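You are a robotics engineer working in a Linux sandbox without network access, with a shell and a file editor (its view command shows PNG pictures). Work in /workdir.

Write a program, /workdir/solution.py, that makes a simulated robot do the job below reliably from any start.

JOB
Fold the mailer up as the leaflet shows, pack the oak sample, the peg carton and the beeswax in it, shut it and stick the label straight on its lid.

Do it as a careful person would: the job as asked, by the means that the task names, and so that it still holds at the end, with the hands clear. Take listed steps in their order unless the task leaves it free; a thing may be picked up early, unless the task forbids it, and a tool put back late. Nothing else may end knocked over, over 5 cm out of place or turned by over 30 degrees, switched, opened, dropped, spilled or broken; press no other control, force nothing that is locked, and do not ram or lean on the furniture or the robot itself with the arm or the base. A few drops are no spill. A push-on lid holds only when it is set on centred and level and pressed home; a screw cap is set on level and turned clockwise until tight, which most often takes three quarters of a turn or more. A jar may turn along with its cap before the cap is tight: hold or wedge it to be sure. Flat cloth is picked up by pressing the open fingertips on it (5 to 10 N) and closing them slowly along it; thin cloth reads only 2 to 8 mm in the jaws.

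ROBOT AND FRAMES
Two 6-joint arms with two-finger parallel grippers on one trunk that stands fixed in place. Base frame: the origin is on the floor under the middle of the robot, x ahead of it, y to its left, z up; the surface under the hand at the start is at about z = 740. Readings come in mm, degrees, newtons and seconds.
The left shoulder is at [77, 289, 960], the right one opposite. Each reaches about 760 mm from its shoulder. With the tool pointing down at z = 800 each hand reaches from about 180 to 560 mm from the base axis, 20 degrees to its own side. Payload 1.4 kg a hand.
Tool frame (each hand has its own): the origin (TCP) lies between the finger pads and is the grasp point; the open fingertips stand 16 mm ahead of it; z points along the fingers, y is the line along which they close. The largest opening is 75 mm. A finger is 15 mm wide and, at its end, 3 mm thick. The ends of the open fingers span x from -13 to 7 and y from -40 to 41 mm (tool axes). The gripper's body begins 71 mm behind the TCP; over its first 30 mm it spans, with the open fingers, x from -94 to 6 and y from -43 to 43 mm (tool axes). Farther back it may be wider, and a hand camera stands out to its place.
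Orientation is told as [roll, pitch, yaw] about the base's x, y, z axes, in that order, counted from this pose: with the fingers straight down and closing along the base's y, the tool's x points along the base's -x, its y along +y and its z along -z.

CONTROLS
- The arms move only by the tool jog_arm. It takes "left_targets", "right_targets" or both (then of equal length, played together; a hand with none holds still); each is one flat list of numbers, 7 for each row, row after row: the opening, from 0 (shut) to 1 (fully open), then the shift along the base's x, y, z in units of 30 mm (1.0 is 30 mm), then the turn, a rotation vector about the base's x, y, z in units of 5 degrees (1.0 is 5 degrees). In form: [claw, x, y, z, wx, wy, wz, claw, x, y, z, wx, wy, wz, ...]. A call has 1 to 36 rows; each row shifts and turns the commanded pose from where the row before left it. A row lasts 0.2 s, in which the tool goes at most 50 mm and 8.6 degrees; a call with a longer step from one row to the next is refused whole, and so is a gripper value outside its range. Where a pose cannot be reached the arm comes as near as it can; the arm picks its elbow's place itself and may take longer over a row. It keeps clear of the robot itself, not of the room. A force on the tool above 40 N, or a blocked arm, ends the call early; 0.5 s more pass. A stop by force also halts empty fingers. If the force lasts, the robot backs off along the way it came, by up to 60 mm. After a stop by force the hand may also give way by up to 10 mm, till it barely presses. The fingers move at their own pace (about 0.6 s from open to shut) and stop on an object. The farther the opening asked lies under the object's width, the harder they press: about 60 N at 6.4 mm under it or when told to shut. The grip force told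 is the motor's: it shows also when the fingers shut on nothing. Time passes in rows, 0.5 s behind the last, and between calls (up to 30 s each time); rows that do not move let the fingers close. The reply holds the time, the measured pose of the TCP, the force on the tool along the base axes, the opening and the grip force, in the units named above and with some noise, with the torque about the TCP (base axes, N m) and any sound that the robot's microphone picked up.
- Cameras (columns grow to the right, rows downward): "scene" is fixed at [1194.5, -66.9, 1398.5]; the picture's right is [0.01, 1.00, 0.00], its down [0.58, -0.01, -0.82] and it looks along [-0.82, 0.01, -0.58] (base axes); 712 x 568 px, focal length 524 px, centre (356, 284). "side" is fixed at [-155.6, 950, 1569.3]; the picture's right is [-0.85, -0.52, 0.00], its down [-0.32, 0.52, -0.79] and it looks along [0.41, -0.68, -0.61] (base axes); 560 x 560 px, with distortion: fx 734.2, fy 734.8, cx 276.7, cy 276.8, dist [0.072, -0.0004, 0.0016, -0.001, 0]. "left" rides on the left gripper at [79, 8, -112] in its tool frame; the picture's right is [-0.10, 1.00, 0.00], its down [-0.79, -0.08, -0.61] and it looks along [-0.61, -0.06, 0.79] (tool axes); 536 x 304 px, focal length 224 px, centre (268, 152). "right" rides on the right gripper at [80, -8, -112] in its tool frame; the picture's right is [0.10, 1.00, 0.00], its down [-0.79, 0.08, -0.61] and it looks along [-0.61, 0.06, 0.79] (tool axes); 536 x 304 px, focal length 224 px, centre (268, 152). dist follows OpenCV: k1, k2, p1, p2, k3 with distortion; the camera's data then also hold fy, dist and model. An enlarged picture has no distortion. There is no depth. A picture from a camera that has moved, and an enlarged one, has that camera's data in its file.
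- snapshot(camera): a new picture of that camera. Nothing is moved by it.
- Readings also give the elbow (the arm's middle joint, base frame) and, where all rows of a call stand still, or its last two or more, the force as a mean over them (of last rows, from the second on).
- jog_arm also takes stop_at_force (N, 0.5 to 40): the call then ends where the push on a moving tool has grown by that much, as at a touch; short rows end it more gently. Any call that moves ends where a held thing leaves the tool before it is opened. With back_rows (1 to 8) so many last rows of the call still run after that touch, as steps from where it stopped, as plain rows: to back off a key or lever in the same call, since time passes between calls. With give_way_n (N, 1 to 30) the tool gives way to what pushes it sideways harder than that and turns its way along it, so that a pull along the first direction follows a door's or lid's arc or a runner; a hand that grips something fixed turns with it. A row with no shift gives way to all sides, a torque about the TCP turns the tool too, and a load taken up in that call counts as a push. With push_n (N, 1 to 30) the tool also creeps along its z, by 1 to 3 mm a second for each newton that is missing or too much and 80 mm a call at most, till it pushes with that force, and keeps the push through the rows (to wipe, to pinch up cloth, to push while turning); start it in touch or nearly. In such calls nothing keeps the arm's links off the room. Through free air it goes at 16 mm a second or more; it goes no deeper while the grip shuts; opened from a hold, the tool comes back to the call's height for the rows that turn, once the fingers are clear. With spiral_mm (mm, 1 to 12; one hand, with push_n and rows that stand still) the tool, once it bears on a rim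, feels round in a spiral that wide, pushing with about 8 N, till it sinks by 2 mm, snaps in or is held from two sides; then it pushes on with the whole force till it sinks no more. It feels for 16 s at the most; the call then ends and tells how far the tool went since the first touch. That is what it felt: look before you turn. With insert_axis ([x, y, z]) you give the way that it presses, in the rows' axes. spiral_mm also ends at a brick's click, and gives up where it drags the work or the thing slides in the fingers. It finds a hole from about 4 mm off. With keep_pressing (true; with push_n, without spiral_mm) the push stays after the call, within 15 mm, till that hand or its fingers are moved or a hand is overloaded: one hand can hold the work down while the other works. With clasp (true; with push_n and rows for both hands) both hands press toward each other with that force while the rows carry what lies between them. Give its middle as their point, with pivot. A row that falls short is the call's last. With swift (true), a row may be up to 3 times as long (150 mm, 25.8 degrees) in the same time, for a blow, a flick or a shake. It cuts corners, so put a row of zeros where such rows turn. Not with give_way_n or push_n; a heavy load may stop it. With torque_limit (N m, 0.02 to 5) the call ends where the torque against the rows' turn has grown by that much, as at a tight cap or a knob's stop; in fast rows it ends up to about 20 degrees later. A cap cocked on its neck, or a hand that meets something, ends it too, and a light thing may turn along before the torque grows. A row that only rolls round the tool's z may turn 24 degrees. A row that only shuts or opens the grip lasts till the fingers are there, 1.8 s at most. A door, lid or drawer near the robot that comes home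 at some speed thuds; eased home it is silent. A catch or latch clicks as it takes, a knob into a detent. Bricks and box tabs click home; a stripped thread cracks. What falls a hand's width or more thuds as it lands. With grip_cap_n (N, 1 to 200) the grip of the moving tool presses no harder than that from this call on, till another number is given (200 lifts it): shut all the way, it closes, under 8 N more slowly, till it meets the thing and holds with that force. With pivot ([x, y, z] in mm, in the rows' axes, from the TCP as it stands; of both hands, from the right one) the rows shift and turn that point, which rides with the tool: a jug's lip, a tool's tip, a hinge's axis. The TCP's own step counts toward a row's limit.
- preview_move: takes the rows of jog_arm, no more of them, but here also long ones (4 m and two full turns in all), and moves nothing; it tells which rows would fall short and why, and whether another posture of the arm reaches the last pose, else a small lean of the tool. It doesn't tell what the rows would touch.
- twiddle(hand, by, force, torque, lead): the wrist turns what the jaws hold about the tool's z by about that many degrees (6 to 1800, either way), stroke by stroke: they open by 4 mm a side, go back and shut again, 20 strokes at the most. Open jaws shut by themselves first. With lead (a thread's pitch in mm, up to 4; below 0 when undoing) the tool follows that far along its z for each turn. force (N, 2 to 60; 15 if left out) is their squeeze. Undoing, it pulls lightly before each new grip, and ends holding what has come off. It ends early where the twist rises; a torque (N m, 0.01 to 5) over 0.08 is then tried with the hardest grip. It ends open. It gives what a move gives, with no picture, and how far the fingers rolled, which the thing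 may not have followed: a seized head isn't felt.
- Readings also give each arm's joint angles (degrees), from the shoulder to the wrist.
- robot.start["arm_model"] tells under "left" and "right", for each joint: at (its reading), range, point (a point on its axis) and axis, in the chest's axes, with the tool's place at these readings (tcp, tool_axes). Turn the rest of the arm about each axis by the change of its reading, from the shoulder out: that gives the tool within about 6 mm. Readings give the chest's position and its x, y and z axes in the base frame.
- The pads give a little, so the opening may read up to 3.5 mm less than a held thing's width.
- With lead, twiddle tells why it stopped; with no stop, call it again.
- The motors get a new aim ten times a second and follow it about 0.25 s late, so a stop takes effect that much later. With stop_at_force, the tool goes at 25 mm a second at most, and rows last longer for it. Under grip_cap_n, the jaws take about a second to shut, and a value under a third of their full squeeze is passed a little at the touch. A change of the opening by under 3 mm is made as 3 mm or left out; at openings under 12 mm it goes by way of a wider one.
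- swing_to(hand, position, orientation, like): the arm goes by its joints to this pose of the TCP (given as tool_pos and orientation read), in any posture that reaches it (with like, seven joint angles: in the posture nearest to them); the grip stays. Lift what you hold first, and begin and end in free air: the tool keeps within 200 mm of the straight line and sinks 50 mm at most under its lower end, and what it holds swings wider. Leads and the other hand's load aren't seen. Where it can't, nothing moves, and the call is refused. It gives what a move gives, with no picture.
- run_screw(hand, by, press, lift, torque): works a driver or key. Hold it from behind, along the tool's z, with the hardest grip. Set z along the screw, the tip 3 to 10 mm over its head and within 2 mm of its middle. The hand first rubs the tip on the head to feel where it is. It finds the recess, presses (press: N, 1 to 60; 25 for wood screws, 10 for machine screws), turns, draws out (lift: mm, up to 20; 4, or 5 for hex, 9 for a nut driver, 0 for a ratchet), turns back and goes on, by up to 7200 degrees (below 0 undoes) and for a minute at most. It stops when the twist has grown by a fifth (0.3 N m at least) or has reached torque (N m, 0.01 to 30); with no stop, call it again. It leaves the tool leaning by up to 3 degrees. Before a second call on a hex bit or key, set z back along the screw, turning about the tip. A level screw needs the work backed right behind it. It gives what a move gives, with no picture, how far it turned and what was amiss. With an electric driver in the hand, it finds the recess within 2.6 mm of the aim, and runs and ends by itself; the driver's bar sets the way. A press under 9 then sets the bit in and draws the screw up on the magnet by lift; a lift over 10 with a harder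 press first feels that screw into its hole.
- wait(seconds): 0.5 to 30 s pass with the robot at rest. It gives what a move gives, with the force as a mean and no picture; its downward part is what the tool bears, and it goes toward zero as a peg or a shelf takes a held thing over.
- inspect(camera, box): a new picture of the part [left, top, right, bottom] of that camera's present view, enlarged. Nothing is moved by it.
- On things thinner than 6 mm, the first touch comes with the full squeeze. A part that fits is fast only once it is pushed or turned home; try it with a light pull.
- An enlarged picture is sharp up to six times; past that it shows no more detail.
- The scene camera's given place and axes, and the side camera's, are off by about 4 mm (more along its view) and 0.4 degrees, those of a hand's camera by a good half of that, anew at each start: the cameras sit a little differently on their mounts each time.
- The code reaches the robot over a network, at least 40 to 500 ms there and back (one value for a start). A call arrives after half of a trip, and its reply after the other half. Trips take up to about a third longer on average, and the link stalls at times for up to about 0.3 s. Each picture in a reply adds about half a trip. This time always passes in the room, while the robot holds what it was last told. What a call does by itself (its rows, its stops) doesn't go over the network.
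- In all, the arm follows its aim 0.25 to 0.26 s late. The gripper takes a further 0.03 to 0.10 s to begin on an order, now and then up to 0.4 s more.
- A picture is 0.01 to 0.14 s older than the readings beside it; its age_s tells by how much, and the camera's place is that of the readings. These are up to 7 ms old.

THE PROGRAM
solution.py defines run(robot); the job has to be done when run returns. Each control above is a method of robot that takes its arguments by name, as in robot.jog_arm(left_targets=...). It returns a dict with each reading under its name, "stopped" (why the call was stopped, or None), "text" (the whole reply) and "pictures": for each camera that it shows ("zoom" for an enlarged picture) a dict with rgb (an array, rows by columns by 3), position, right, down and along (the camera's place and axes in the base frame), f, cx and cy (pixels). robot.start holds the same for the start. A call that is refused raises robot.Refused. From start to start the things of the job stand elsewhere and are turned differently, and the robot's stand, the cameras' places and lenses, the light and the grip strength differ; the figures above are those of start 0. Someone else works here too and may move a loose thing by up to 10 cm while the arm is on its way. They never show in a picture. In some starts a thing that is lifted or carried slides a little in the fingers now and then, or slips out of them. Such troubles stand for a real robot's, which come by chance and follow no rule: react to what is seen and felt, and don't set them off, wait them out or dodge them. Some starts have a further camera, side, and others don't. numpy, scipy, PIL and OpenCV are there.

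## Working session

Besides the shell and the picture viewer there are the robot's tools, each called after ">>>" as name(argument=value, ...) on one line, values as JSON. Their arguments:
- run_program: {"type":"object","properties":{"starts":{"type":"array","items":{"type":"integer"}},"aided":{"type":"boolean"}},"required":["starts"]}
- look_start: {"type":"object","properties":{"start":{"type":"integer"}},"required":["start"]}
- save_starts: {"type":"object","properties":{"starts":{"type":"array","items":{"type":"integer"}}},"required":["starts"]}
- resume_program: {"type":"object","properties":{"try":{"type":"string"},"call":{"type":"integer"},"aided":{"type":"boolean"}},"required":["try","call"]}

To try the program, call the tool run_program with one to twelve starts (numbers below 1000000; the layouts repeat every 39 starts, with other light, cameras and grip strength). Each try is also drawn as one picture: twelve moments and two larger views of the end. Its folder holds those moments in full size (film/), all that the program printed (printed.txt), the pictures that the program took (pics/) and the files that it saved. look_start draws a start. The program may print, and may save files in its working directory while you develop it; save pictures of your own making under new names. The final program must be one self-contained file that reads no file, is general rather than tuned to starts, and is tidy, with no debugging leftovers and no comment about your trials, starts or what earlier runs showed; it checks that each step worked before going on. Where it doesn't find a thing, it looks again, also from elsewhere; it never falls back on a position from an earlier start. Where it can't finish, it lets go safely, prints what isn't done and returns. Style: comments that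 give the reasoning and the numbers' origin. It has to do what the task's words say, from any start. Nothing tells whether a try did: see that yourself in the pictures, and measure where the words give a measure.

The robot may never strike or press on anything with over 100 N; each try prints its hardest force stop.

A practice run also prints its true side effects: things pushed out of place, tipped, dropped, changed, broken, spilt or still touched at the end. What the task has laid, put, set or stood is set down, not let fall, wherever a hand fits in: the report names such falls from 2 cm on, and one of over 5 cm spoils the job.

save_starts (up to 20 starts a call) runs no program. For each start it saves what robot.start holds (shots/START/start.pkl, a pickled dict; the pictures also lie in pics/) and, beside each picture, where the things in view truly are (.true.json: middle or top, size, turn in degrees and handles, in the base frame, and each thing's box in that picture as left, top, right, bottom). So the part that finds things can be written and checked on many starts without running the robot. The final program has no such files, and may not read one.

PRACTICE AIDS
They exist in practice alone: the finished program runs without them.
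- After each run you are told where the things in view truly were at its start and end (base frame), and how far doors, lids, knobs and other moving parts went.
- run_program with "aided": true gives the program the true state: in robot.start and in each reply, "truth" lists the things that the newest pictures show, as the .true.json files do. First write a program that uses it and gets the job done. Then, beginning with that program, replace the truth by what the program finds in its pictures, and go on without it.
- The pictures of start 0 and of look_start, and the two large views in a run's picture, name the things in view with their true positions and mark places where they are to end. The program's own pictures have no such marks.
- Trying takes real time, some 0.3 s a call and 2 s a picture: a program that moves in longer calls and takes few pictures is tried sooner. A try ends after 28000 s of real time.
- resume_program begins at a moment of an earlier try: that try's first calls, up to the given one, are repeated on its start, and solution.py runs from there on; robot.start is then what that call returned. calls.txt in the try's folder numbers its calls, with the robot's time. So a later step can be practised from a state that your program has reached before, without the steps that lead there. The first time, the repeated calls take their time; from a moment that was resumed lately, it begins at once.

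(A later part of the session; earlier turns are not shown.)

```bash
cd /workdir; wc -l src/*.py z_old.py; cat mk.sh; cat src/a_geo.py src/b_see.py
```

```text
   198 src/a_geo.py
   211 src/b_see.py
   150 src/c_world.py
   221 src/d_move.py
    97 src/e_work.py
   185 src/f_find.py
   146 src/g_room.py
   140 src/i_push.py
   224 src/j_fold.py
   141 src/k_shut.py
    73 src/m_plan.py
    92 src/y_dev.py
     8 src/z_exp.py
    79 z_old.py
  1965 total
#!/bin/bash
# usage: mk.sh [experiment file] -> solution.py
cd /workdir; cat src/[a-y]_*.py ${1:-src/z_exp.py} > solution.py; python3 -m py_compile solution.py
import re

import cv2
import numpy as np
from scipy.optimize import minimize
from scipy.spatial.transform import Rotation

X, Y, Z = np.eye(3)
TABLE = 740.0
CARD = 3.0
HANDS = ("left", "right")


# ---------------------------------------------------------------- poses (4 x 4, mm and degrees)

def unit(v):
    return np.asarray(v, float) / np.linalg.norm(v)


def pose(R, p):
    T = np.eye(4)
    T[:3, :3], T[:3, 3] = R, p
    return T


def shift(x=0.0, y=0.0, z=0.0):
    return pose(np.eye(3), (x, y, z))


def spin(axis, degrees, about=(0, 0, 0)):
    """A turn about the line through `about` along the unit vector `axis`."""
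    x, y, z = axis
    K = np.array([[0, -z, y], [z, 0, -x], [-y, x, 0]])
    R = np.eye(3) + np.sin(np.radians(degrees)) * K + (1 - np.cos(np.radians(degrees))) * K @ K
    return pose(R, about - R @ about)


def nudge(six, about):
    """A turn by the rotation vector six[3:] about a point, then a shift by six[:3]."""
    angle = np.linalg.norm(six[3:])
    return shift(*six[:3]) @ spin(six[3:] / max(angle, 1e-12), angle, about)


def between(A, B):
    """The shift and the rotation vector that take pose A to pose B."""
    return np.r_[B[:3, 3] - A[:3, 3], Rotation.from_matrix(B[:3, :3] @ A[:3, :3].T).as_rotvec(degrees=True)]


def inverse(T):
    return pose(T[:3, :3].T, -T[:3, :3].T @ T[:3, 3])


def apply(T, points):
    return np.asarray(points, float) @ T[:3, :3].T + T[:3, 3]


def cos(degrees):
    return np.cos(np.radians(degrees))


def sin(degrees):
    return np.sin(np.radians(degrees))


# ---------------------------------------------------------------- the blank

def mirrored(half):
    return half + [(-u, v) for u, v in reversed(half)]


def blank_panels():
    """name -> (parent, point on the crease, crease axis, outline), as the blank lies flat."""
    notch = [(11 * cos(a), -127.5 + 11 * sin(a)) for a in (70, 35, 0)]
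    corner = [(55 + 22 * cos(a), 283 + 22 * sin(a)) for a in (0, 22, 45, 68, 90)]
    panels = {
        "floor": (None, (0, 0), X, mirrored([(93.2, -59), (93.2, 59)])),
        "front": ("floor", (0, -59), -X, mirrored(notch + [(90.3, -127.5), (90.3, -59)])),
        "back": ("floor", (0, 59), X, mirrored([(90.3, 59), (90.3, 128)])),
        "lid": ("back", (0, 128), X, mirrored([(82.4, 128), (82.4, 243)])),
        "tuck": ("lid", (0, 243), X, mirrored([(77, 243)] + corner)),
    }
    ear = [(90, 62), (141, 62), (144, 65), (144, 110.5), (119, 124), (90, 125.3)]
    one_side = {
        "front ear": ("front", 90, [(u, -v) for u, v in ear]),
        "back ear": ("back", 90, ear),
        "outer": ("floor", 93.2, [(93.2, -60.2), (162.3, -60.2), (162.3, 60.2), (93.2, 60.2)]),
        "top": ("outer", 162.3, [(162.3, -56.3), (169.2, -56), (169.2, 56), (162.3, 56.3)]),
        "inner": ("top", 169.2, [(169.2, -56), (235.3, -52.8), (235.3, 52.8), (169.2, 56)]),
        "wing": ("lid", 81.7, [(81.7, 130.5), (91, 131.4), (99.3, 134.6), (111.2, 142.7), (124, 155.2),
                               (136.6, 171.6), (141, 179.4), (141, 214.5), (81.7, 236)]),
    }
    for side, s in (("right", 1), ("left", -1)):
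        for name, (parent, crease, outline) in one_side.items():
            parent = f"{side} {parent}" if parent in one_side else parent
            panels[f"{side} {name}"] = (parent, (s * crease, 0), -s * Y, [(s * u, v) for u, v in outline])
    return {name: (parent, np.array([*at, CARD / 2]), axis, np.array([(u, v, CARD / 2) for u, v in outline]))
            for name, (parent, at, axis, outline) in panels.items()}


PANELS = blank_panels()
CREASES = list(PANELS)[1:]


def panel_frames(floor, angles):
    """name -> the pose that carries the flat blank's coordinates to where that panel is."""
    frames = {"floor": floor}
    for name in CREASES:
        parent, at, axis, _ = PANELS[name]
        frames[name] = frames[parent] @ spin(axis, angles.get(name, 0.0), at)
    return frames


def lineage(name):
    """The creases between the floor and a panel."""
    return [] if name == "floor" else lineage(PANELS[name][0]) + [name]


def panel_map():
    """Which panel (counted from 1) each square millimetre of the flat blank belongs to."""
    owner = np.zeros((640, 640), np.uint8)
    for k, (_, _, _, outline) in enumerate(PANELS.values()):
        cv2.fillPoly(owner, [np.round((outline[:, :2] + 320) * 8).astype(np.int32)], k + 1, shift=3)
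    return owner


OWNER = panel_map()


def owner_at(points):
    ij = np.clip(np.nan_to_num(points[..., :2]) + 320.5, 0, 639).astype(int)
    return OWNER[ij[..., 1], ij[..., 0]]


def edge_samples():
    """A point every 4 mm round each panel: its panel, place and outward normal, and whether the edge is cut."""
    panel, points, normals = [], [], []
    for k, (_, _, _, outline) in enumerate(PANELS.values()):
        following = np.roll(outline, -1, 0)
        sense = np.sign(np.cross(outline, following)[:, 2].sum())
        for a, b in zip(outline, following):
            n = max(1, int(np.linalg.norm(b - a) / 4))
            panel += [k] * n
            points += [a + (b - a) * (i + 0.5) / n for i in range(n)]
            normals += [sense * np.cross(unit(b - a), Z)] * n
    panel, points, normals = np.array(panel), np.array(points), np.array(normals)
    cut = np.ones(len(panel), bool)
    for k, (parent, at, axis, _) in enumerate(PANELS.values()):
        if parent:
            on_crease = np.linalg.norm(np.cross(points - at, axis), axis=1) < 1
            beside = owner_at(points + 2 * normals) == k + 1
            cut &= ~(on_crease & ((panel == k) | beside))
    return panel, points, normals, cut


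EDGE_PANEL, EDGE_POINT, EDGE_NORMAL, EDGE_CUT = edge_samples()


# ---------------------------------------------------------------- kinematics

REAL_JOINTS = [0, 1, 3, 4, 5, 6]


class Chain:
    """Kinematics of one arm, from the table in robot.start."""

    def __init__(self, start, hand):
        model = start["arm_model"][hand]
        chest = pose(np.array(start["chest axes"], float).T, start["chest position"])
        self.at = np.array(model["at"])[REAL_JOINTS]
        self.limits = np.array(model["range"])[REAL_JOINTS]
        self.points = apply(chest, np.array(model["point"])[REAL_JOINTS])
        self.axes = np.array([unit(chest[:3, :3] @ a) for a in np.array(model["axis"])[REAL_JOINTS]])
        self.tool = chest @ pose(Rotation.from_matrix(np.array(model["tool_axes"]).T).as_matrix(), model["tcp"])

    def forward(self, q):
        """The tool's pose, and each joint's point and axis."""
        T, points, axes = np.eye(4), np.zeros((6, 3)), np.zeros((6, 3))
        for k in range(6):
            points[k], axes[k] = T[:3, :3] @ self.points[k] + T[:3, 3], T[:3, :3] @ self.axes[k]
            T = T @ spin(self.axes[k], q[k] - self.at[k], self.points[k])
        return T @ self.tool, points, axes

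    def jacobian(self, q):
        """mm and degrees at the TCP for each degree of each joint."""
        tool, points, axes = self.forward(q)
        return np.vstack([np.radians(np.cross(axes, tool[:3, 3] - points)).T, axes.T])

    def solve(self, tool, q):
        """The joint angles for a pose, sought from q on, and how far they miss it (a degree counts as 4 mm)."""
        weight = np.array([1, 1, 1, 4, 4, 4.0])
        for _ in range(40):
            miss = between(self.forward(q)[0], tool) * weight
            if np.abs(miss).max() < 0.05:
                break
            J = self.jacobian(q) * weight[:, None]
            step = np.linalg.solve(J.T @ J + 0.05 * np.eye(6), J.T @ miss)
            q = np.clip(q + step * min(1, 20 / np.abs(step).max()), *self.limits.T)
        return q, np.abs(miss).max()


# ---------------------------------------------------------------- pictures

def balanced(rgb):
    """Takes out a camera's colour cast: the wooden table gets 0.68 of its red as blue, the card 2.2 times."""
    red, green, blue = rgb[::3, ::3].reshape(-1, 3).T + 1
    tints = []
    for ratio, kind in ((0.68, (red > 1.2 * blue) & (red > 70) & (green > 0.75 * red) & (green < 0.97 * red)),
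                        (2.2, (blue > 1.65 * red) & (blue > 55) & (green > 1.25 * red))):
        if kind.mean() > 0.03:
            tints.append(np.median(blue[kind] / red[kind]) / ratio)
    tint = np.clip(np.mean(tints), 0.8, 1.25) if tints else 1.0
    return rgb * np.float32([tint ** 0.5, 1, tint ** -0.5])


class View:
    """A picture with its camera."""

    def __init__(self, picture):
        self.rgb = balanced(np.asarray(picture["rgb"]).astype(np.float32))
        axes = np.array([picture["right"], picture["down"], picture["along"]], float).T
        self.told = pose(Rotation.from_matrix(axes).as_matrix(), picture["position"])
        self.camera = self.told
        self.f = np.array([picture["f"], picture.get("fy", picture["f"])])
        self.centre = np.array([picture["cx"], picture["cy"]]) - 0.5
        self.dist = picture.get("dist")
        self.size = np.array(self.rgb.shape[1::-1])

    def project(self, points):
        d = apply(inverse(self.camera), points)
        xy = d[..., :2] / np.maximum(d[..., 2:], 1e-3)
        if self.dist is not None:
            k1, k2, p1, p2, k3 = self.dist
            x, y = xy[..., 0], xy[..., 1]
            r2 = np.minimum(x * x + y * y, 2.0)
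            k = 1 + r2 * (k1 + r2 * (k2 + r2 * k3))
            xy = np.stack([x * k + 2 * p1 * x * y + p2 * (r2 + 2 * x * x),
                           y * k + 2 * p2 * x * y + p1 * (r2 + 2 * y * y)], -1)
        return xy * self.f + self.centre

    def depth(self, points):
        return (np.asarray(points, float) - self.camera[:3, 3]) @ self.camera[:3, 2]

    def shows(self, points, margin=0):
        p = self.project(points)
        return (self.depth(points) > 30) & np.all((p >= margin) & (p <= self.size - 1 - margin), -1)


def pick(image, pixels):
    """The image's values at a table of pixels; not a number outside of it."""
    p = np.clip(pixels, -99, 9999).astype(np.float32)
    return cv2.remap(image, p[..., 0], p[..., 1], cv2.INTER_LINEAR,
                     borderMode=cv2.BORDER_CONSTANT, borderValue=(np.nan,) * 3)


def robust_step(J, misses, width, prior, start):
    """Least squares that pays little heed to misses far over `width`; `prior` pulls start + step to zero."""
    step = np.zeros(len(start))
    for _ in range(6):
        weight = 1 / (1 + ((misses - J @ step) / width) ** 2) ** 2 / (2 * width) ** 2
        information = J.T @ (J * weight[:, None]) + prior
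        step = np.linalg.solve(information, J.T @ (weight * misses) - prior @ start)
    return step, information


def nominal_mount(hand):
    s = 1 if hand == "left" else -1
    axes = [[-0.0975 * s, 0.9952, 0], [-0.7871, -0.077 * s, -0.612], [-0.6091, -0.0597 * s, 0.7908]]
    return pose(Rotation.from_matrix(np.array(axes).T).as_matrix(), (79.5, 7.75 * s, -111.35))


# A finger's outline as its camera sees it, in tool axes with y counted from the pad.
FINGER_BACK = [(6, y, z) for y, z in ((2.67, 14), (3.01, 12), (3.35, 10), (3.89, 7), (4.42, 4), (5.14, 0), (5.84, -4),
                                      (6.55, -8), (7.51, -12), (9.15, -16), (10.83, -20), (12.51, -24), (14.18, -28))]
FINGER_PAD = [(x, 0, z) for x, z in ((-8.12, 13), (-9.93, 11), (-12.52, 8), (-16.12, 4), (-19.13, 0), (-21.68, -4),
                                     (-24.24, -8), (-26.82, -12), (-29.42, -16), (-31.94, -20))]
FINGER_END = [(6, 1.5, 15.49)]


def find_mount(view, hand):
    """Where the camera truly sits in the tool's frame, from the outline of the dark, fully open fingers."""
    nominal = nominal_mount(hand)
    bright = view.rgb.max(2)
    lines = [(np.array(line) + 37.5 * Y) * (1, s, 1) for s in (1, -1) for line in (FINGER_BACK, FINGER_PAD, FINGER_END)]
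    view.camera = nominal
    normals = []
    for line, sense in zip(lines, (1, -1, 0, -1, 1, 0)):
        across = np.gradient(view.project(line), axis=0)[:, ::-1] * (1, -1) if sense else np.array([[0, -1.0]])
        normals += [unit(a) * (sense * np.sign(a[0]) or 1) for a in across]
    points, normals = np.concatenate(lines), np.array(normals)

    def pixels(error):
        view.camera = nudge(error, nominal[:3, 3]) @ nominal
        return view.project(points)

    error = np.zeros(6)
    for reach in (14, 12, 8, 4, 2):
        p = pixels(error)
        steps = np.arange(-reach - 3, reach + 3.1, 0.5)
        line = pick(bright, p[:, None] + normals[:, None] * steps[:, None])
        rise = line[:, 4:] - line[:, :-4]
        contrast = rise / (line[:, :-4] + 15)
        near = contrast[:, 3:-3].argmax(1)[:, None] + np.arange(7)
        weight = np.maximum(np.take_along_axis(rise, near, 1), 1e-3) ** 2
        misses = (weight * steps[near + 2]).sum(1) / weight.sum(1)
        J = np.stack([((pixels(error + e / 20) - p) * normals).sum(1) * 20 for e in np.eye(6)], 1)
        clear = contrast.max(1) > 0.15
        error = error + robust_step(J[clear], misses[clear], reach / 8,
                                    np.diag(np.array([3, 3, 3, 0.2, 0.2, 0.2]) ** -2), error)[0]
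    return nudge(error, nominal[:3, 3]) @ nominal, np.mean(clear & (np.abs(misses) < 0.6))


def hand_mask(view, tool, width):
    """The part of a picture that a gripper covers."""
    mask = np.zeros(view.size[::-1], np.uint8)
    blade = np.array([(7, -1, 17), (7, 4, 17), (-8, -1, 17), (7, 10, -12), (7, 31, -62), (-57, -1, -26), (7, -1, -62),
                      (-98, -1, -44), (-98, 28, -62), (-98, -1, -62)]) + width / 2 * Y
    body = [(x, y, z) for x in (7, -98) for y in (-56, 56) for z in (-60, -100)]
    for part in (blade, blade * (1, -1, 1), body):
        points = apply(tool, part)
        if view.depth(points).min() > 5:
            hull = cv2.convexHull(np.round(np.clip(view.project(points), -3000, 3000)).astype(np.int32))
            cv2.fillConvexPoly(mask, hull, 1)
    return mask


def card_votes(view):
    """At half size: 1 where a view shows blue card, -1 where it shows wood, 0 where the robot may be in the way."""
    red, _, blue = cv2.resize(view.rgb, None, fx=0.5, fy=0.5, interpolation=cv2.INTER_AREA).transpose(2, 0, 1)
    return (blue > 1.45 * red + 3).astype(np.float32) - (red > 1.2 * blue + 3)


def silhouette(view, frames, shape):
    """The half-size pixels that the blank covers."""
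    mask = np.zeros(shape, np.uint8)
    for name, frame in frames.items():
        corners = apply(frame, PANELS[name][3])
        if view.depth(corners).min() > 10:
            cv2.fillPoly(mask, [np.round(view.project(corners) * 4 - 2).astype(np.int32)], 1, shift=3)
    return mask


def first_card(frames, eye, points):
    """How far beyond each point the ray from the eye first meets the blank (mm; below 0 in front of it)."""
    nearest = np.full(len(points), np.inf)
    for k, frame in enumerate(frames.values()):
        back = inverse(frame)
        origin, rays = apply(back, eye), (points - eye) @ back[:3, :3].T
        t = (CARD / 2 - origin[2]) / np.where(np.abs(rays[:, 2]) < 1e-6, 1e-6, rays[:, 2])
        hit = (t > 0) & (owner_at(origin + rays * t[:, None]) == k + 1)
        nearest[hit] = np.minimum(nearest[hit], t[hit])
    return (nearest - 1) * np.linalg.norm(points - eye, axis=1)


class Edges:
    """The blank's edges that a view should show, and where it does show them."""

    def __init__(self, view, frames, hidden):
        eye = view.camera[:3, 3]
        T = np.array(list(frames.values()))[EDGE_PANEL]
        middle = np.einsum("nij,nj->ni", T[:, :3, :3], EDGE_POINT) + T[:, :3, 3]
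        out = np.einsum("nij,nj->ni", T[:, :3, :3], EDGE_NORMAL)
        sight = (eye - middle) / np.linalg.norm(eye - middle, axis=1, keepdims=True)
        facing = (sight * T[:, :3, 2]).sum(1)
        points = middle + T[:, :3, 2] * np.sign(facing)[:, None] * CARD / 2
        across = np.cross(np.cross(T[:, :3, 2], out), sight)
        across /= np.maximum(np.linalg.norm(across, axis=1, keepdims=True), 1e-9)
        across *= np.sign((across * out).sum(1))[:, None]
        scale = view.f[0] / np.maximum(view.depth(points), 1)
        # Against more card an edge shows only by its brown cut face, if that is over a pixel wide.
        gap = np.maximum(3.5, 2.5 / scale)[:, None]
        bare = np.isinf(first_card(frames, eye, points + across * gap))
        cut_width = -CARD * np.sign(facing) * (across * T[:, :3, 2]).sum(1) * scale
        keep = view.shows(points, 4) & (np.abs(facing) > 0.17) & (first_card(frames, eye, points) > -4)
        keep &= bare | (EDGE_CUT & (cut_width > 1.2))
        pixels = view.project(points)
        ij = np.clip(np.round(pixels), 0, view.size - 1).astype(int)
        keep &= hidden[ij[:, 1], ij[:, 0]] == 0
        self.panel, self.points, self.bare = EDGE_PANEL[keep], points[keep], bare[keep]
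        self.pixels = pixels[keep]
        along = view.project(self.points + np.cross(T[keep, :3, 2], out[keep]) / 10) - self.pixels
        normal = along[:, ::-1] * (1, -1) / np.maximum(np.linalg.norm(along, axis=1, keepdims=True), 1e-9)
        # Pixels along the normal for each millimetre that a point moves along x, y and z.
        slope = np.stack([((view.project(self.points + e / 10) - self.pixels) * normal).sum(1) * 10 for e in (X, Y, Z)], 1)
        sense = np.sign((slope * across[keep]).sum(1))[:, None]
        self.normal, self.scale = normal * sense, np.linalg.norm(slope, axis=1)
        self.across = slope * sense / self.scale[:, None]

    def search(self, view, reach):
        """For each point, how many mm outward the nearest end of the blue lies, and whether there is one in reach."""
        n = int(min(self.scale.max() * reach, 100)) + 8
        steps = np.arange(-n, n + 1)
        line = pick(view.rgb, self.pixels[:, None] + self.normal[:, None] * steps[:, None])
        # Wood and cut edges have 0.68 of their red as blue, so this is near zero on both.
        blue = line[..., 2] - 0.68 * line[..., 0]
        card = line[..., 2] > 1.45 * line[..., 0] + 3
        warm = line[..., 0] > 1.12 * line[..., 2] + 2
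        k = np.arange(3, len(steps) - 7)
        level = np.where(self.bare, 0.5, 0.62)[:, None] * (blue[:, k - 2] + blue[:, k - 3]) / 2
        edge = card[:, k - 2] & card[:, k - 3] & (blue[:, k] >= level) & (blue[:, k + 1] < level)
        # Grey beyond an edge is the robot in front of the card; but behind the raised lid there may be anything.
        warm |= ~card & (self.bare & (self.points[:, 2] > TABLE + 100))[:, None]
        edge &= np.where(self.bare[:, None], warm[:, k + 2] | warm[:, k + 4] | warm[:, k + 7],
                         warm[:, k + 1] | warm[:, k + 2] | card[:, k + 4] | card[:, k + 7])
        distance = np.where(edge, np.abs(steps[k] + 0.5), np.inf)
        best, rows = distance.argmin(1), np.arange(len(distance))
        a, b = blue[rows, k[best]], blue[rows, k[best] + 1]
        offset = steps[k[best]] + (a - level[rows, best]) / np.maximum(a - b, 1e-3)
        found = distance.min(1) < np.maximum(self.scale * reach, 2)
        return np.where(found, offset, 0) / self.scale, found
```

```bash
cd /workdir; cat src/c_world.py
```

```text
# ---------------------------------------------------------------- what is known

class World:
    """A Kalman filter over the errors of both arms, the fixed cameras, the mailer's place and its creases."""

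    def __init__(self, start):
        self.chains = {hand: Chain(start, hand) for hand in HANDS}
        spread = {"mailer": [30, 30, 10], "creases": [0.2] * len(CREASES)}
        for hand in HANDS:
            spread[hand, "joints"] = [1, 1.5, 1.5, 3, 3, 3]
            spread[hand, "base"] = [10, 10, 8, 0.7, 0.7, 0.7]
            spread[hand, "tool"] = [1, 1, 1]
            spread[hand, "sag"] = [0.15, 0.15, 0.2]
            spread[hand, "play"] = [0.04, 0.03, 0.03, 0.07, 0.07, 0.07]
            spread[hand, "drift"] = DRIFT
        for camera in ("scene", "side"):
            spread[camera] = [5, 5, 5, 0.4, 0.4, 0.4]
        ends = np.cumsum([len(s) for s in spread.values()])
        self.at = {key: np.arange(end - len(s), end) for (key, s), end in zip(spread.items(), ends)}
        self.x = np.zeros(ends[-1])
        self.P = np.diag(np.concatenate(list(spread.values())) ** 2.0)
        for hand in HANDS:
            self.x[self.at[hand, "sag"]] = (0.28, 0.1, 0.42)
            self.x[self.at[hand, "play"]] = (-0.14, -0.02, 0, -0.03, -0.04, -0.08)
        self.mounts = {hand: nominal_mount(hand) for hand in HANDS}
        self.last_seen_at = {hand: self.chains[hand].at for hand in HANDS}

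    def floor(self):
        x, y, yaw = self.x[self.at["mailer"]]
        return shift(x, y, TABLE) @ spin(Z, yaw)

    def angles(self):
        return dict(zip(CREASES, self.x[self.at["creases"]]))

    def frames(self):
        return panel_frames(self.floor(), self.angles())

    def reset(self, index, values, spread):
        self.x[index] = values
        self.P[index, :] = self.P[:, index] = 0
        self.P[index, index] = np.square(spread)

    def index(self, crease):
        return self.at["creases"][CREASES.index(crease)]

    def expect(self, crease, angle, spread):
        self.reset([self.index(crease)], angle, spread)

    def loosen(self, mm, degrees):
        """The mailer may have slid by about that much."""
        index = self.at["mailer"]
        self.P[index, index] += np.square([mm, mm, degrees])

    def sag(self, hand, q):
        """What each of the three pitch joints bears: the reach of the next joint's middle, in units of 250 mm."""
        tool, points, axes = self.chains[hand].forward(q)
        middles = np.array([points[3], (points[3] + points[5]) / 2, (points[5] + tool[:3, 3]) / 2])
        return np.cross(middles - points[1:4], -Z) @ axes[1] / (250, 250, 100)

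    def correction(self, hand, q, way):
        """The pose that carries the tool from where it is read to where it is."""
        chain, x, at = self.chains[hand], self.x, self.at
        error = x[at[hand, "joints"]] + x[at[hand, "drift"]] + x[at[hand, "play"]] * way
        error[1:4] += x[at[hand, "sag"]] * self.sag(hand, q)
        return (nudge(x[at[hand, "base"]], chain.points[0]) @ chain.forward(q + error)[0]
                @ shift(*x[at[hand, "tool"]]) @ inverse(chain.forward(q)[0]))

    def place(self, view):
        """Sets the view's camera; returns a point and how the camera moves about it with each unknown."""
        A = np.zeros((6, len(self.x)))
        if view.name not in HANDS:
            about = view.told[:3, 3]
            view.camera = nudge(self.x[self.at[view.name]], about) @ view.told
            A[:, self.at[view.name]] = np.eye(6)
            return about, A
        hand, chain = view.name, self.chains[view.name]
        tool = self.correction(hand, view.q, view.way) @ view.told @ inverse(nominal_mount(hand))
        view.camera = tool @ self.mounts[hand]
        J = chain.jacobian(view.q)
        A[:, self.at[hand, "joints"]] = A[:, self.at[hand, "drift"]] = J
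        A[:, self.at[hand, "sag"]] = J[:, 1:4] * self.sag(hand, view.q)
        A[:, self.at[hand, "play"]] = J * view.way
        A[:, self.at[hand, "base"]] = np.eye(6)
        A[:3, self.at[hand, "base"][3:]] = np.radians(np.cross(np.eye(3), tool[:3, 3] - chain.points[0])).T
        A[:3, self.at[hand, "tool"]] = tool[:3, :3]
        return tool[:3, 3], A

    def wander(self, hand, q):
        """The part of an arm's error that no model holds fades as the arm leaves the place where it was seen."""
        kept = 0.8 * np.exp(-np.linalg.norm(q - self.last_seen_at[hand]) / 60)
        index = self.at[hand, "drift"]
        self.x[index] *= kept
        self.P[index, :] *= kept
        self.P[:, index] *= kept
        self.P[index, index] += (1 - kept ** 2) * np.square(DRIFT)
        self.last_seen_at[hand] = q

    def misses(self, view, reach):
        """How far the view's edges lie from where they are expected, and how the unknowns move them."""
        about, A = self.place(view)
        frames = self.frames()
        edges = Edges(view, frames, view.hidden)
        if len(edges.points) == 0:
            return edges, np.zeros((0, len(self.x))), np.zeros(0), np.zeros(0, bool)
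        misses, found = edges.search(view, reach)
        points, across = edges.points, edges.across
        J = -np.hstack([across, np.radians(np.cross(points - about, across))]) @ A
        J[:, self.at["mailer"]] = np.c_[across[:, :2], np.radians(np.cross(points - frames["floor"][:3, 3], across)[:, 2])]
        for k, name in enumerate(CREASES):
            _, at, axis, _ = PANELS[name]
            rides = np.array([name in lineage(panel) for panel in PANELS])[edges.panel]
            moment = np.radians(np.cross(points - apply(frames[name], at), across)) @ frames[name][:3, :3] @ axis
            J[:, self.at["creases"][k]] = moment * rides
        return edges, J, misses, found

    def search(self, views, choices):
        """Tries each unknown's values (index -> values) in turn, and keeps those whose silhouette covers most card."""
        votes = [card_votes(view) for view in views]

        def score(index, value):
            self.x[index] = value
            frames = self.frames()
            return sum(cv2.mean(vote * silhouette(view, frames, vote.shape))[0] for view, vote in zip(views, votes))

        for index, values in list(choices.items()) * min(len(choices), 3):
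            # Of values that look alike, the one that was expected wins.
            values = sorted([self.x[index], *values], key=lambda value: abs(value - self.x[index]))
            self.x[index] = values[int(np.argmax([score(index, value) - 2e-6 * k for k, value in enumerate(values)]))]

    def fit(self, views, reaches=(12, 8, 5, 3, 2, 2)):
        """Moves the unknowns till the blank's edges lie on those in the views. Returns the share that does."""
        for view in views:
            if view.name in HANDS:
                self.wander(view.name, view.q)
        before, prior = self.x.copy(), np.linalg.inv(self.P)
        for reach in reaches:
            parts = [self.misses(view, reach) for view in views]
            J, misses, found = (np.concatenate([part[k] for part in parts]) for k in (1, 2, 3))
            step, information = robust_step(J[found], misses[found], reach / 3, prior, self.x - before)
            self.x = self.x + step
        self.P = np.linalg.inv(information)
        for view in views:
            self.place(view)
        good = found & (np.abs(misses - J @ step) < 1.2)
        return good.sum(), len(good)


DRIFT = [0.08, 0.1, 0.1, 0.2, 0.2, 0.2]
```

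```bash
cd /workdir; cat src/d_move.py src/e_work.py
```

```text
# ---------------------------------------------------------------- moving

OPEN = 75.0
ROW = 0.2
# Degrees that each joint gives for a newton metre.
GIVE = np.array([0.72, 0.72, 0.72, 5.7, 5.7, 5.7])


class Hindered(Exception):
    """A step did not go as it should."""


class Aim:
    """Where a hand is to be: its true pose, its opening, and the force that it is to put on the tool point `at`."""

    def __init__(self, tool, width, force=(0, 0, 0), at=(0, 0, 16)):
        self.tool, self.width, self.force, self.at = tool, width, np.array(force, float), np.array(at, float)

    def moved(self, T):
        return Aim(T @ self.tool, self.width, T[:3, :3] @ self.force, self.at)

    def but(self, width=None, force=None):
        return Aim(self.tool, self.width if width is None else width, self.force if force is None else force, self.at)

    def mirrored(self):
        flip = np.diag([-1.0, 1, 1, 1]) @ self.tool @ np.diag([1.0, -1, 1, 1])
        return Aim(flip, self.width, self.force * (-1, 1, 1), self.at * (1, -1, 1))

    def toward(self, other, share):
        tool = nudge(between(self.tool, other.tool) * share, self.tool[:3, 3]) @ self.tool
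        return Aim(tool, other.width, self.force + (other.force - self.force) * share, other.at)


def aim(point, camera, lean=(0, 0), width=0.0, force=(0, 0, 0), at=(0, 0, 16)):
    """The hand with its point `at` on `point`, fingers down, the camera's side toward the bearing `camera`,
    and its top leant toward +u and then toward +v by `lean`."""
    turn = spin(-X, lean[1]) @ spin(Y, lean[0]) @ spin(Z, camera) @ spin(X, 180)
    return Aim(shift(*point) @ turn @ shift(*-np.array(at, float)), width, force, at)


def fingertip(width, finger=0):
    """The corners of a fingertip (+1 or -1 along the tool's y), or of both (0)."""
    sides = [s * (width / 2 + y) for s in ([finger] if finger else [1, -1]) for y in (0, 4.5)]
    return np.array([(x, y, 16.3) for x in (-8.5, 7) for y in sides])


def touch(point, way, camera, lean=(0, 0), width=0.0, force=(0, 0, 0), finger=0):
    """As `aim`, with the fingertip that leads along `way` just touching the plane across it at `point`."""
    corners = fingertip(width, finger)
    middle = corners.mean(0)
    turn = aim(point, camera, lean).tool[:3, :3]
    ahead = ((corners - middle) @ turn.T @ way).max()
    return aim(np.array(point) - ahead * np.array(way), camera, lean, width, force, middle)


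def finger_skin(width, finger):
    """Points on the edges of a finger's last 44 mm (or of both fingers'), from its outline in the pictures."""
    z = np.arange(16.3, -28, -1.5)
    slope, back = np.interp(-z, (-16.3, 0, 20, 33), (-8.5, -19.5, -32, -48)), np.interp(-z, (-16.3, 0, 12, 28), (4.5, 5.5, 8, 14))
    return np.concatenate([np.c_[x + 0 * z, s * (width / 2 + y) + 0 * z, z] for s in ([finger] if finger else [1, -1])
                           for x, y in ((7, 0), (7, back), (-8.5, back), (slope, 0), (slope, 4.5))])


def against(panel, frame, spot, camera, lean, width=0.0, finger=0, force=(0, 0, 0)):
    """The hand with its fingertip behind `spot` of a panel, so near that the finger touches the outer face.
    `force` is told in the flat blank's axes."""
    tip = fingertip(width, finger).mean(0)
    hand = aim(apply(frame, (*spot, 0)), camera, lean, width, frame[:3, :3] @ force, tip)
    skin = apply(inverse(frame) @ hand.tool, finger_skin(width, finger))
    over = skin[owner_at(skin) == list(PANELS).index(panel) + 1, 2].max()
    return hand.moved(shift(*-over * frame[:3, 2]))


def hooked(frame, edge, inward, camera, lean, tip, overlap=0.0, along=0.0, across=0.0, width=0.0):
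    """The hand with its point `tip` reaching `overlap` past a panel's edge, behind its outer face. It pushes
    `along` the panel (`inward` from the edge) and `across` it."""
    inward, normal = frame[:3, :3] @ inward, frame[:3, 2]
    hand = aim(apply(frame, (*edge, 0)), camera, lean, width, along * inward + across * normal, tip)
    fingers = hand.tool[:3, 2]
    return hand.moved(shift(*overlap * (fingers if fingers @ normal < 0 else inward)))


class Arm:
    """Turns aims into rows. The joints stick till the command leads them by a certain angle, which is learnt."""

    def __init__(self, world, hand, start):
        self.world, self.hand, self.chain = world, hand, world.chains[hand]
        self.lead = np.outer([-1, 1], [0.3, 1.0, 0.8, 0.6, 0.6, 0.4])
        self.way, self.adrift = np.zeros(6), False
        self.read(start)
        self.command, self.aim, self.aim_q = self.told, Aim(self.tool(), OPEN), self.q

    def read(self, reply):
        turn = Rotation.from_euler("xyz", reply[self.hand + "_orientation"], degrees=True).as_matrix()
        self.told = pose(turn @ np.diag([-1.0, 1, -1]), reply[self.hand + "_tool_pos"])
        self.q = self.chain.solve(self.told, np.array(reply[self.hand + "_joint angles"])[REAL_JOINTS])[0]
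        self.width = reply[self.hand + "_width"]
        self.force = np.array(reply[self.hand + "_contact_force"])

    def tool(self):
        return self.world.correction(self.hand, self.q, self.way) @ self.told

    def torques(self, q, goal):
        wrench = np.r_[goal.force, np.cross(goal.tool[:3, :3] @ goal.at, goal.force) * np.radians(1)]
        return wrench @ self.chain.jacobian(q) / np.radians(1) / 1000

    def row(self, goal):
        q = self.aim_q
        for _ in range(2):
            q = self.chain.solve(inverse(self.world.correction(self.hand, q, self.way)) @ goal.tool, q)[0]
        told = inverse(self.world.correction(self.hand, q, self.way)) @ goal.tool
        load = GIVE * self.torques(q, goal)
        change = q - self.aim_q + 0.3 * (load - GIVE * self.torques(self.aim_q, self.aim))
        self.way = np.clip(self.way + change / 0.1, -1, 1)
        lead = self.lead.mean(0) + (self.lead[1] - self.lead[0]) / 2 * self.way + load
        command = self.chain.forward(q + lead)[0] @ inverse(self.chain.forward(q)[0]) @ told
        step = between(self.command, command)
        self.command, self.aim, self.aim_q = command, goal, q
        n = int(max(np.linalg.norm(step[:3]) / 48, np.linalg.norm(step[3:]) / 8.3)) + 1
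        return [[goal.width / OPEN, *(step[:3] / n / 30), *(step[3:] / n / 5)]] * n

    def learn(self):
        lead = self.chain.solve(self.command, self.q)[0] - self.q
        for side, moved in enumerate((self.way < -0.99, self.way > 0.99)):
            self.lead[side, moved] += 0.7 * np.clip(lead - self.lead[side], -0.8, 0.8)[moved]

    def restart(self):
        """Lets the next move set out from where the hand is, not from where it was to be."""
        self.aim, self.aim_q = Aim(self.tool(), self.aim.width), self.q


class Rig:
    """The robot, as told in the world's true frame."""

    def __init__(self, robot):
        self.robot = robot
        self.world = World(robot.start)
        self.arms = {hand: Arm(self.world, hand, robot.start) for hand in HANDS}
        for hand in HANDS:
            self.world.mounts[hand] = find_mount(View(robot.start["pictures"][hand]), hand)[0]

    def call(self, tool, **arguments):
        return getattr(self.robot, tool)(**arguments)

    def play(self, paths, speed, rest=0, carrying=False, **options):
        """Takes each hand through its aims (the hands' n-th aims together) at `speed` mm a second."""
        marks, last = [], {hand: self.arms[hand].aim for hand in paths}
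        for k in range(max(map(len, paths.values()))):
            ends, count = {hand: path[min(k, len(path) - 1)] for hand, path in paths.items()}, 1
            for hand, end in ends.items():
                change = between(last[hand].tool, end.tool)
                length = max(np.linalg.norm(change[:3]), np.linalg.norm(change[3:]) * 3,
                             np.linalg.norm(end.force - last[hand].force) * 2)
                count = max(count, length / (speed * ROW), np.linalg.norm(change[3:]) / 7.5)
            count = int(np.ceil(count - 0.05))
            marks += [{hand: last[hand].toward(end, (i + 1) / count) for hand, end in ends.items()} for i in range(count)]
            last = ends
        marks += [last] * rest
        while marks:
            rows, ends = {hand: [] for hand in marks[0]}, [0]
            while len(ends) <= len(marks) and ends[-1] < 30:
                for hand, mark in marks[len(ends) - 1].items():
                    rows[hand] += self.arms[hand].row(mark)
                ends.append(max(map(len, rows.values())))
                for made in rows.values():
                    made += [[made[-1][0]] + [0] * 6] * (ends[-1] - len(made))
            reply = self.call("jog_arm", **options, **{
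                hand + "_targets": [float(x) for row in made for x in row] for hand, made in rows.items()})
            for arm in self.arms.values():
                arm.read(reply)
            done, stop = len(ends) - 1, reply["stopped"] or "out of reach" in reply["text"] and "a pose was out of reach"
            if stop:
                holding = {hand: arm.aim for hand, arm in self.arms.items() if hand not in rows and arm.aim.force.any()}
                for hand in HANDS if reply["stopped"] else rows:
                    self.arms[hand].command, self.arms[hand].adrift = self.arms[hand].told, True
                    self.arms[hand].restart()
                # Card that slips from the jaws, where it was only being bent, is no reason to give up.
                if carrying or "left the tool" not in stop:
                    raise Hindered(stop)
                done = min(np.searchsorted(ends, int(re.search(r"row (\d+)", stop)[1])), len(marks) - 1)
                marks = [{**mark, **holding} for mark in marks]
            marks = marks[done:]
        return reply

    def go(self, speed=170, within=None, **paths):
        """Through free air; with `within`, it corrects till the fingertips are so many mm from the last aims."""
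        for _ in range(4):
            for hand in paths:
                self.arms[hand].restart()
            self.play(paths, speed, rest=1 if within else 0)
            for hand in paths:
                self.arms[hand].learn()
            paths = {hand: path[-1:] for hand, path in paths.items() if within and np.linalg.norm(
                apply(self.arms[hand].tool(), path[-1].at) - apply(path[-1].tool, path[-1].at)) > within}
            if not paths:
                break

    def anchor(self, hand):
        """A stop leaves the commanded pose unknown; in free air, a swing to where the hand is sets it anew."""
        arm = self.arms[hand]
        turn = Rotation.from_matrix(arm.told[:3, :3] @ np.diag([-1.0, 1, -1])).as_euler("xyz", degrees=True)
        arm.command, arm.adrift = arm.told, False
        arm.read(self.call("swing_to", hand=hand, position=arm.told[:3, 3].tolist(), orientation=turn.tolist()))

    def push(self, speed=50, rest=0, **paths):
        """In touch with something: the lag tells nothing about the joints' friction then."""
        return self.play(paths, speed, rest)

    def view(self, name, picture=None):
        view = View(picture or self.call("snapshot", camera=name)["pictures"][name])
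        view.name = name
        if name in HANDS:
            view.q, view.way = self.arms[name].q, self.arms[name].way
        self.world.place(view)
        view.hidden = np.maximum(*(hand_mask(view, arm.tool(), arm.width) for arm in self.arms.values()))
        return view

    def look(self, *names, **options):
        return self.world.fit([self.view(name) for name in names], **options)


# ---------------------------------------------------------------- folding

def hinge(crease, angle):
    _, at, axis, _ = PANELS[crease]
    return spin(axis, angle, at)


def steps(first, last, size=14):
    return np.linspace(first, last, int(abs(last - first) / size) + 2)


def blend(x, knots, *rows):
    """Each row's value at x, of values told at the knots."""
    return [np.interp(x, knots, row) for row in rows]


OTHER = {"left": "right", "right": "left"}
NOTHING = np.zeros(3)
# A right fit finds 35 to 80 % of the edges (the arms hide the rest), a wrong one under 15 %.
FITS = 0.27
PARKED = aim((200, -10, 100), 0, (20, 0), OPEN)


class Worker(Rig):
    """Moves about the mailer. All are told in its frame, as for the right hand; the left mirrors them."""

    def require(self, holds, complaint):
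        if not holds:
            raise Hindered(complaint)

    def placed(self, hand, aims):
        return [(a.mirrored() if hand == "left" else a).moved(self.world.floor()) for a in aims]

    def own(self, hand):
        """The hand's last aim, as the moves tell it."""
        last = self.arms[hand].aim.moved(inverse(self.world.floor()))
        return last.mirrored() if hand == "left" else last

    def angle(self, crease):
        return self.world.angles()[crease]

    def panel(self, hand, name, changed=()):
        """A panel's frame as the hand's moves tell it, with some creases at other angles than now."""
        angles = {crease.replace(hand, "right") if hand in crease else crease.replace("right", "left"): angle
                  for crease, angle in self.world.angles().items()}
        return panel_frames(np.eye(4), {**angles, **dict(changed)})[name]

    def move(self, hand, *aims, **options):
        self.go(**options, **{hand: self.placed(hand, aims)})

    def press(self, hand, *aims, speed=50, rest=0, **options):
        return self.play({hand: self.placed(hand, aims)}, speed, rest, **options)

    def park(self, *hands):
        paths = {}
        for hand in hands:
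            now = self.own(hand).but(force=NOTHING)
            height = apply(now.tool, now.at)[2]
            paths[hand] = self.placed(hand, [now.moved(shift(z=max(105 - height, 0))), PARKED])
        self.go(**paths)
        for hand in hands:
            if self.arms[hand].adrift:
                self.anchor(hand)

    def survey(self, ranges=(), slid=3, cameras=HANDS):
        """Looks how the mailer lies; `ranges` tell between which angles the creases that were worked on may be."""
        world, views = self.world, [self.view(name) for name in cameras]
        ranges, before, tries = dict(ranges), (world.x.copy(), world.P.copy()), []
        for reach in (slid, max(slid, 25), 70):
            world.x, world.P = before[0].copy(), before[1].copy()
            for view in views:
                world.place(view)
            choices = {index: world.x[index] + np.linspace(-1, 1, 15 if reach < 40 else 29) * span
                       for index, span in zip(world.at["mailer"], (reach, reach, reach / 2)) if reach > 5}
            choices.update({world.index(crease): steps(*span, 2.5) for crease, span in ranges.items()})
            world.search(views, choices)
            for crease in ranges:
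                world.expect(crease, self.angle(crease), 4)
            world.loosen(min(reach, 20), min(reach, 20) / 3)
            good, sought = world.fit(views)
            tries.append((good / max(sought, 60), world.x, world.P))
            if tries[-1][0] > FITS:
                break
        share, world.x, world.P = max(tries, key=lambda tried: tried[0])
        return share

    def hold(self, hand, spot, camera, lean, width=0, force=22):
        """Presses the mailer on the table with the fingertips."""
        down = touch((*spot, CARD), -Z, camera, lean, width)
        self.move(hand, down.moved(shift(z=105)), down.moved(shift(z=6)))
        self.press(hand, down, down.but(force=-force * Z), speed=70)

    def let_go(self, hand):
        self.press(hand, self.own(hand).but(force=NOTHING), speed=100)
        self.park(hand)
```

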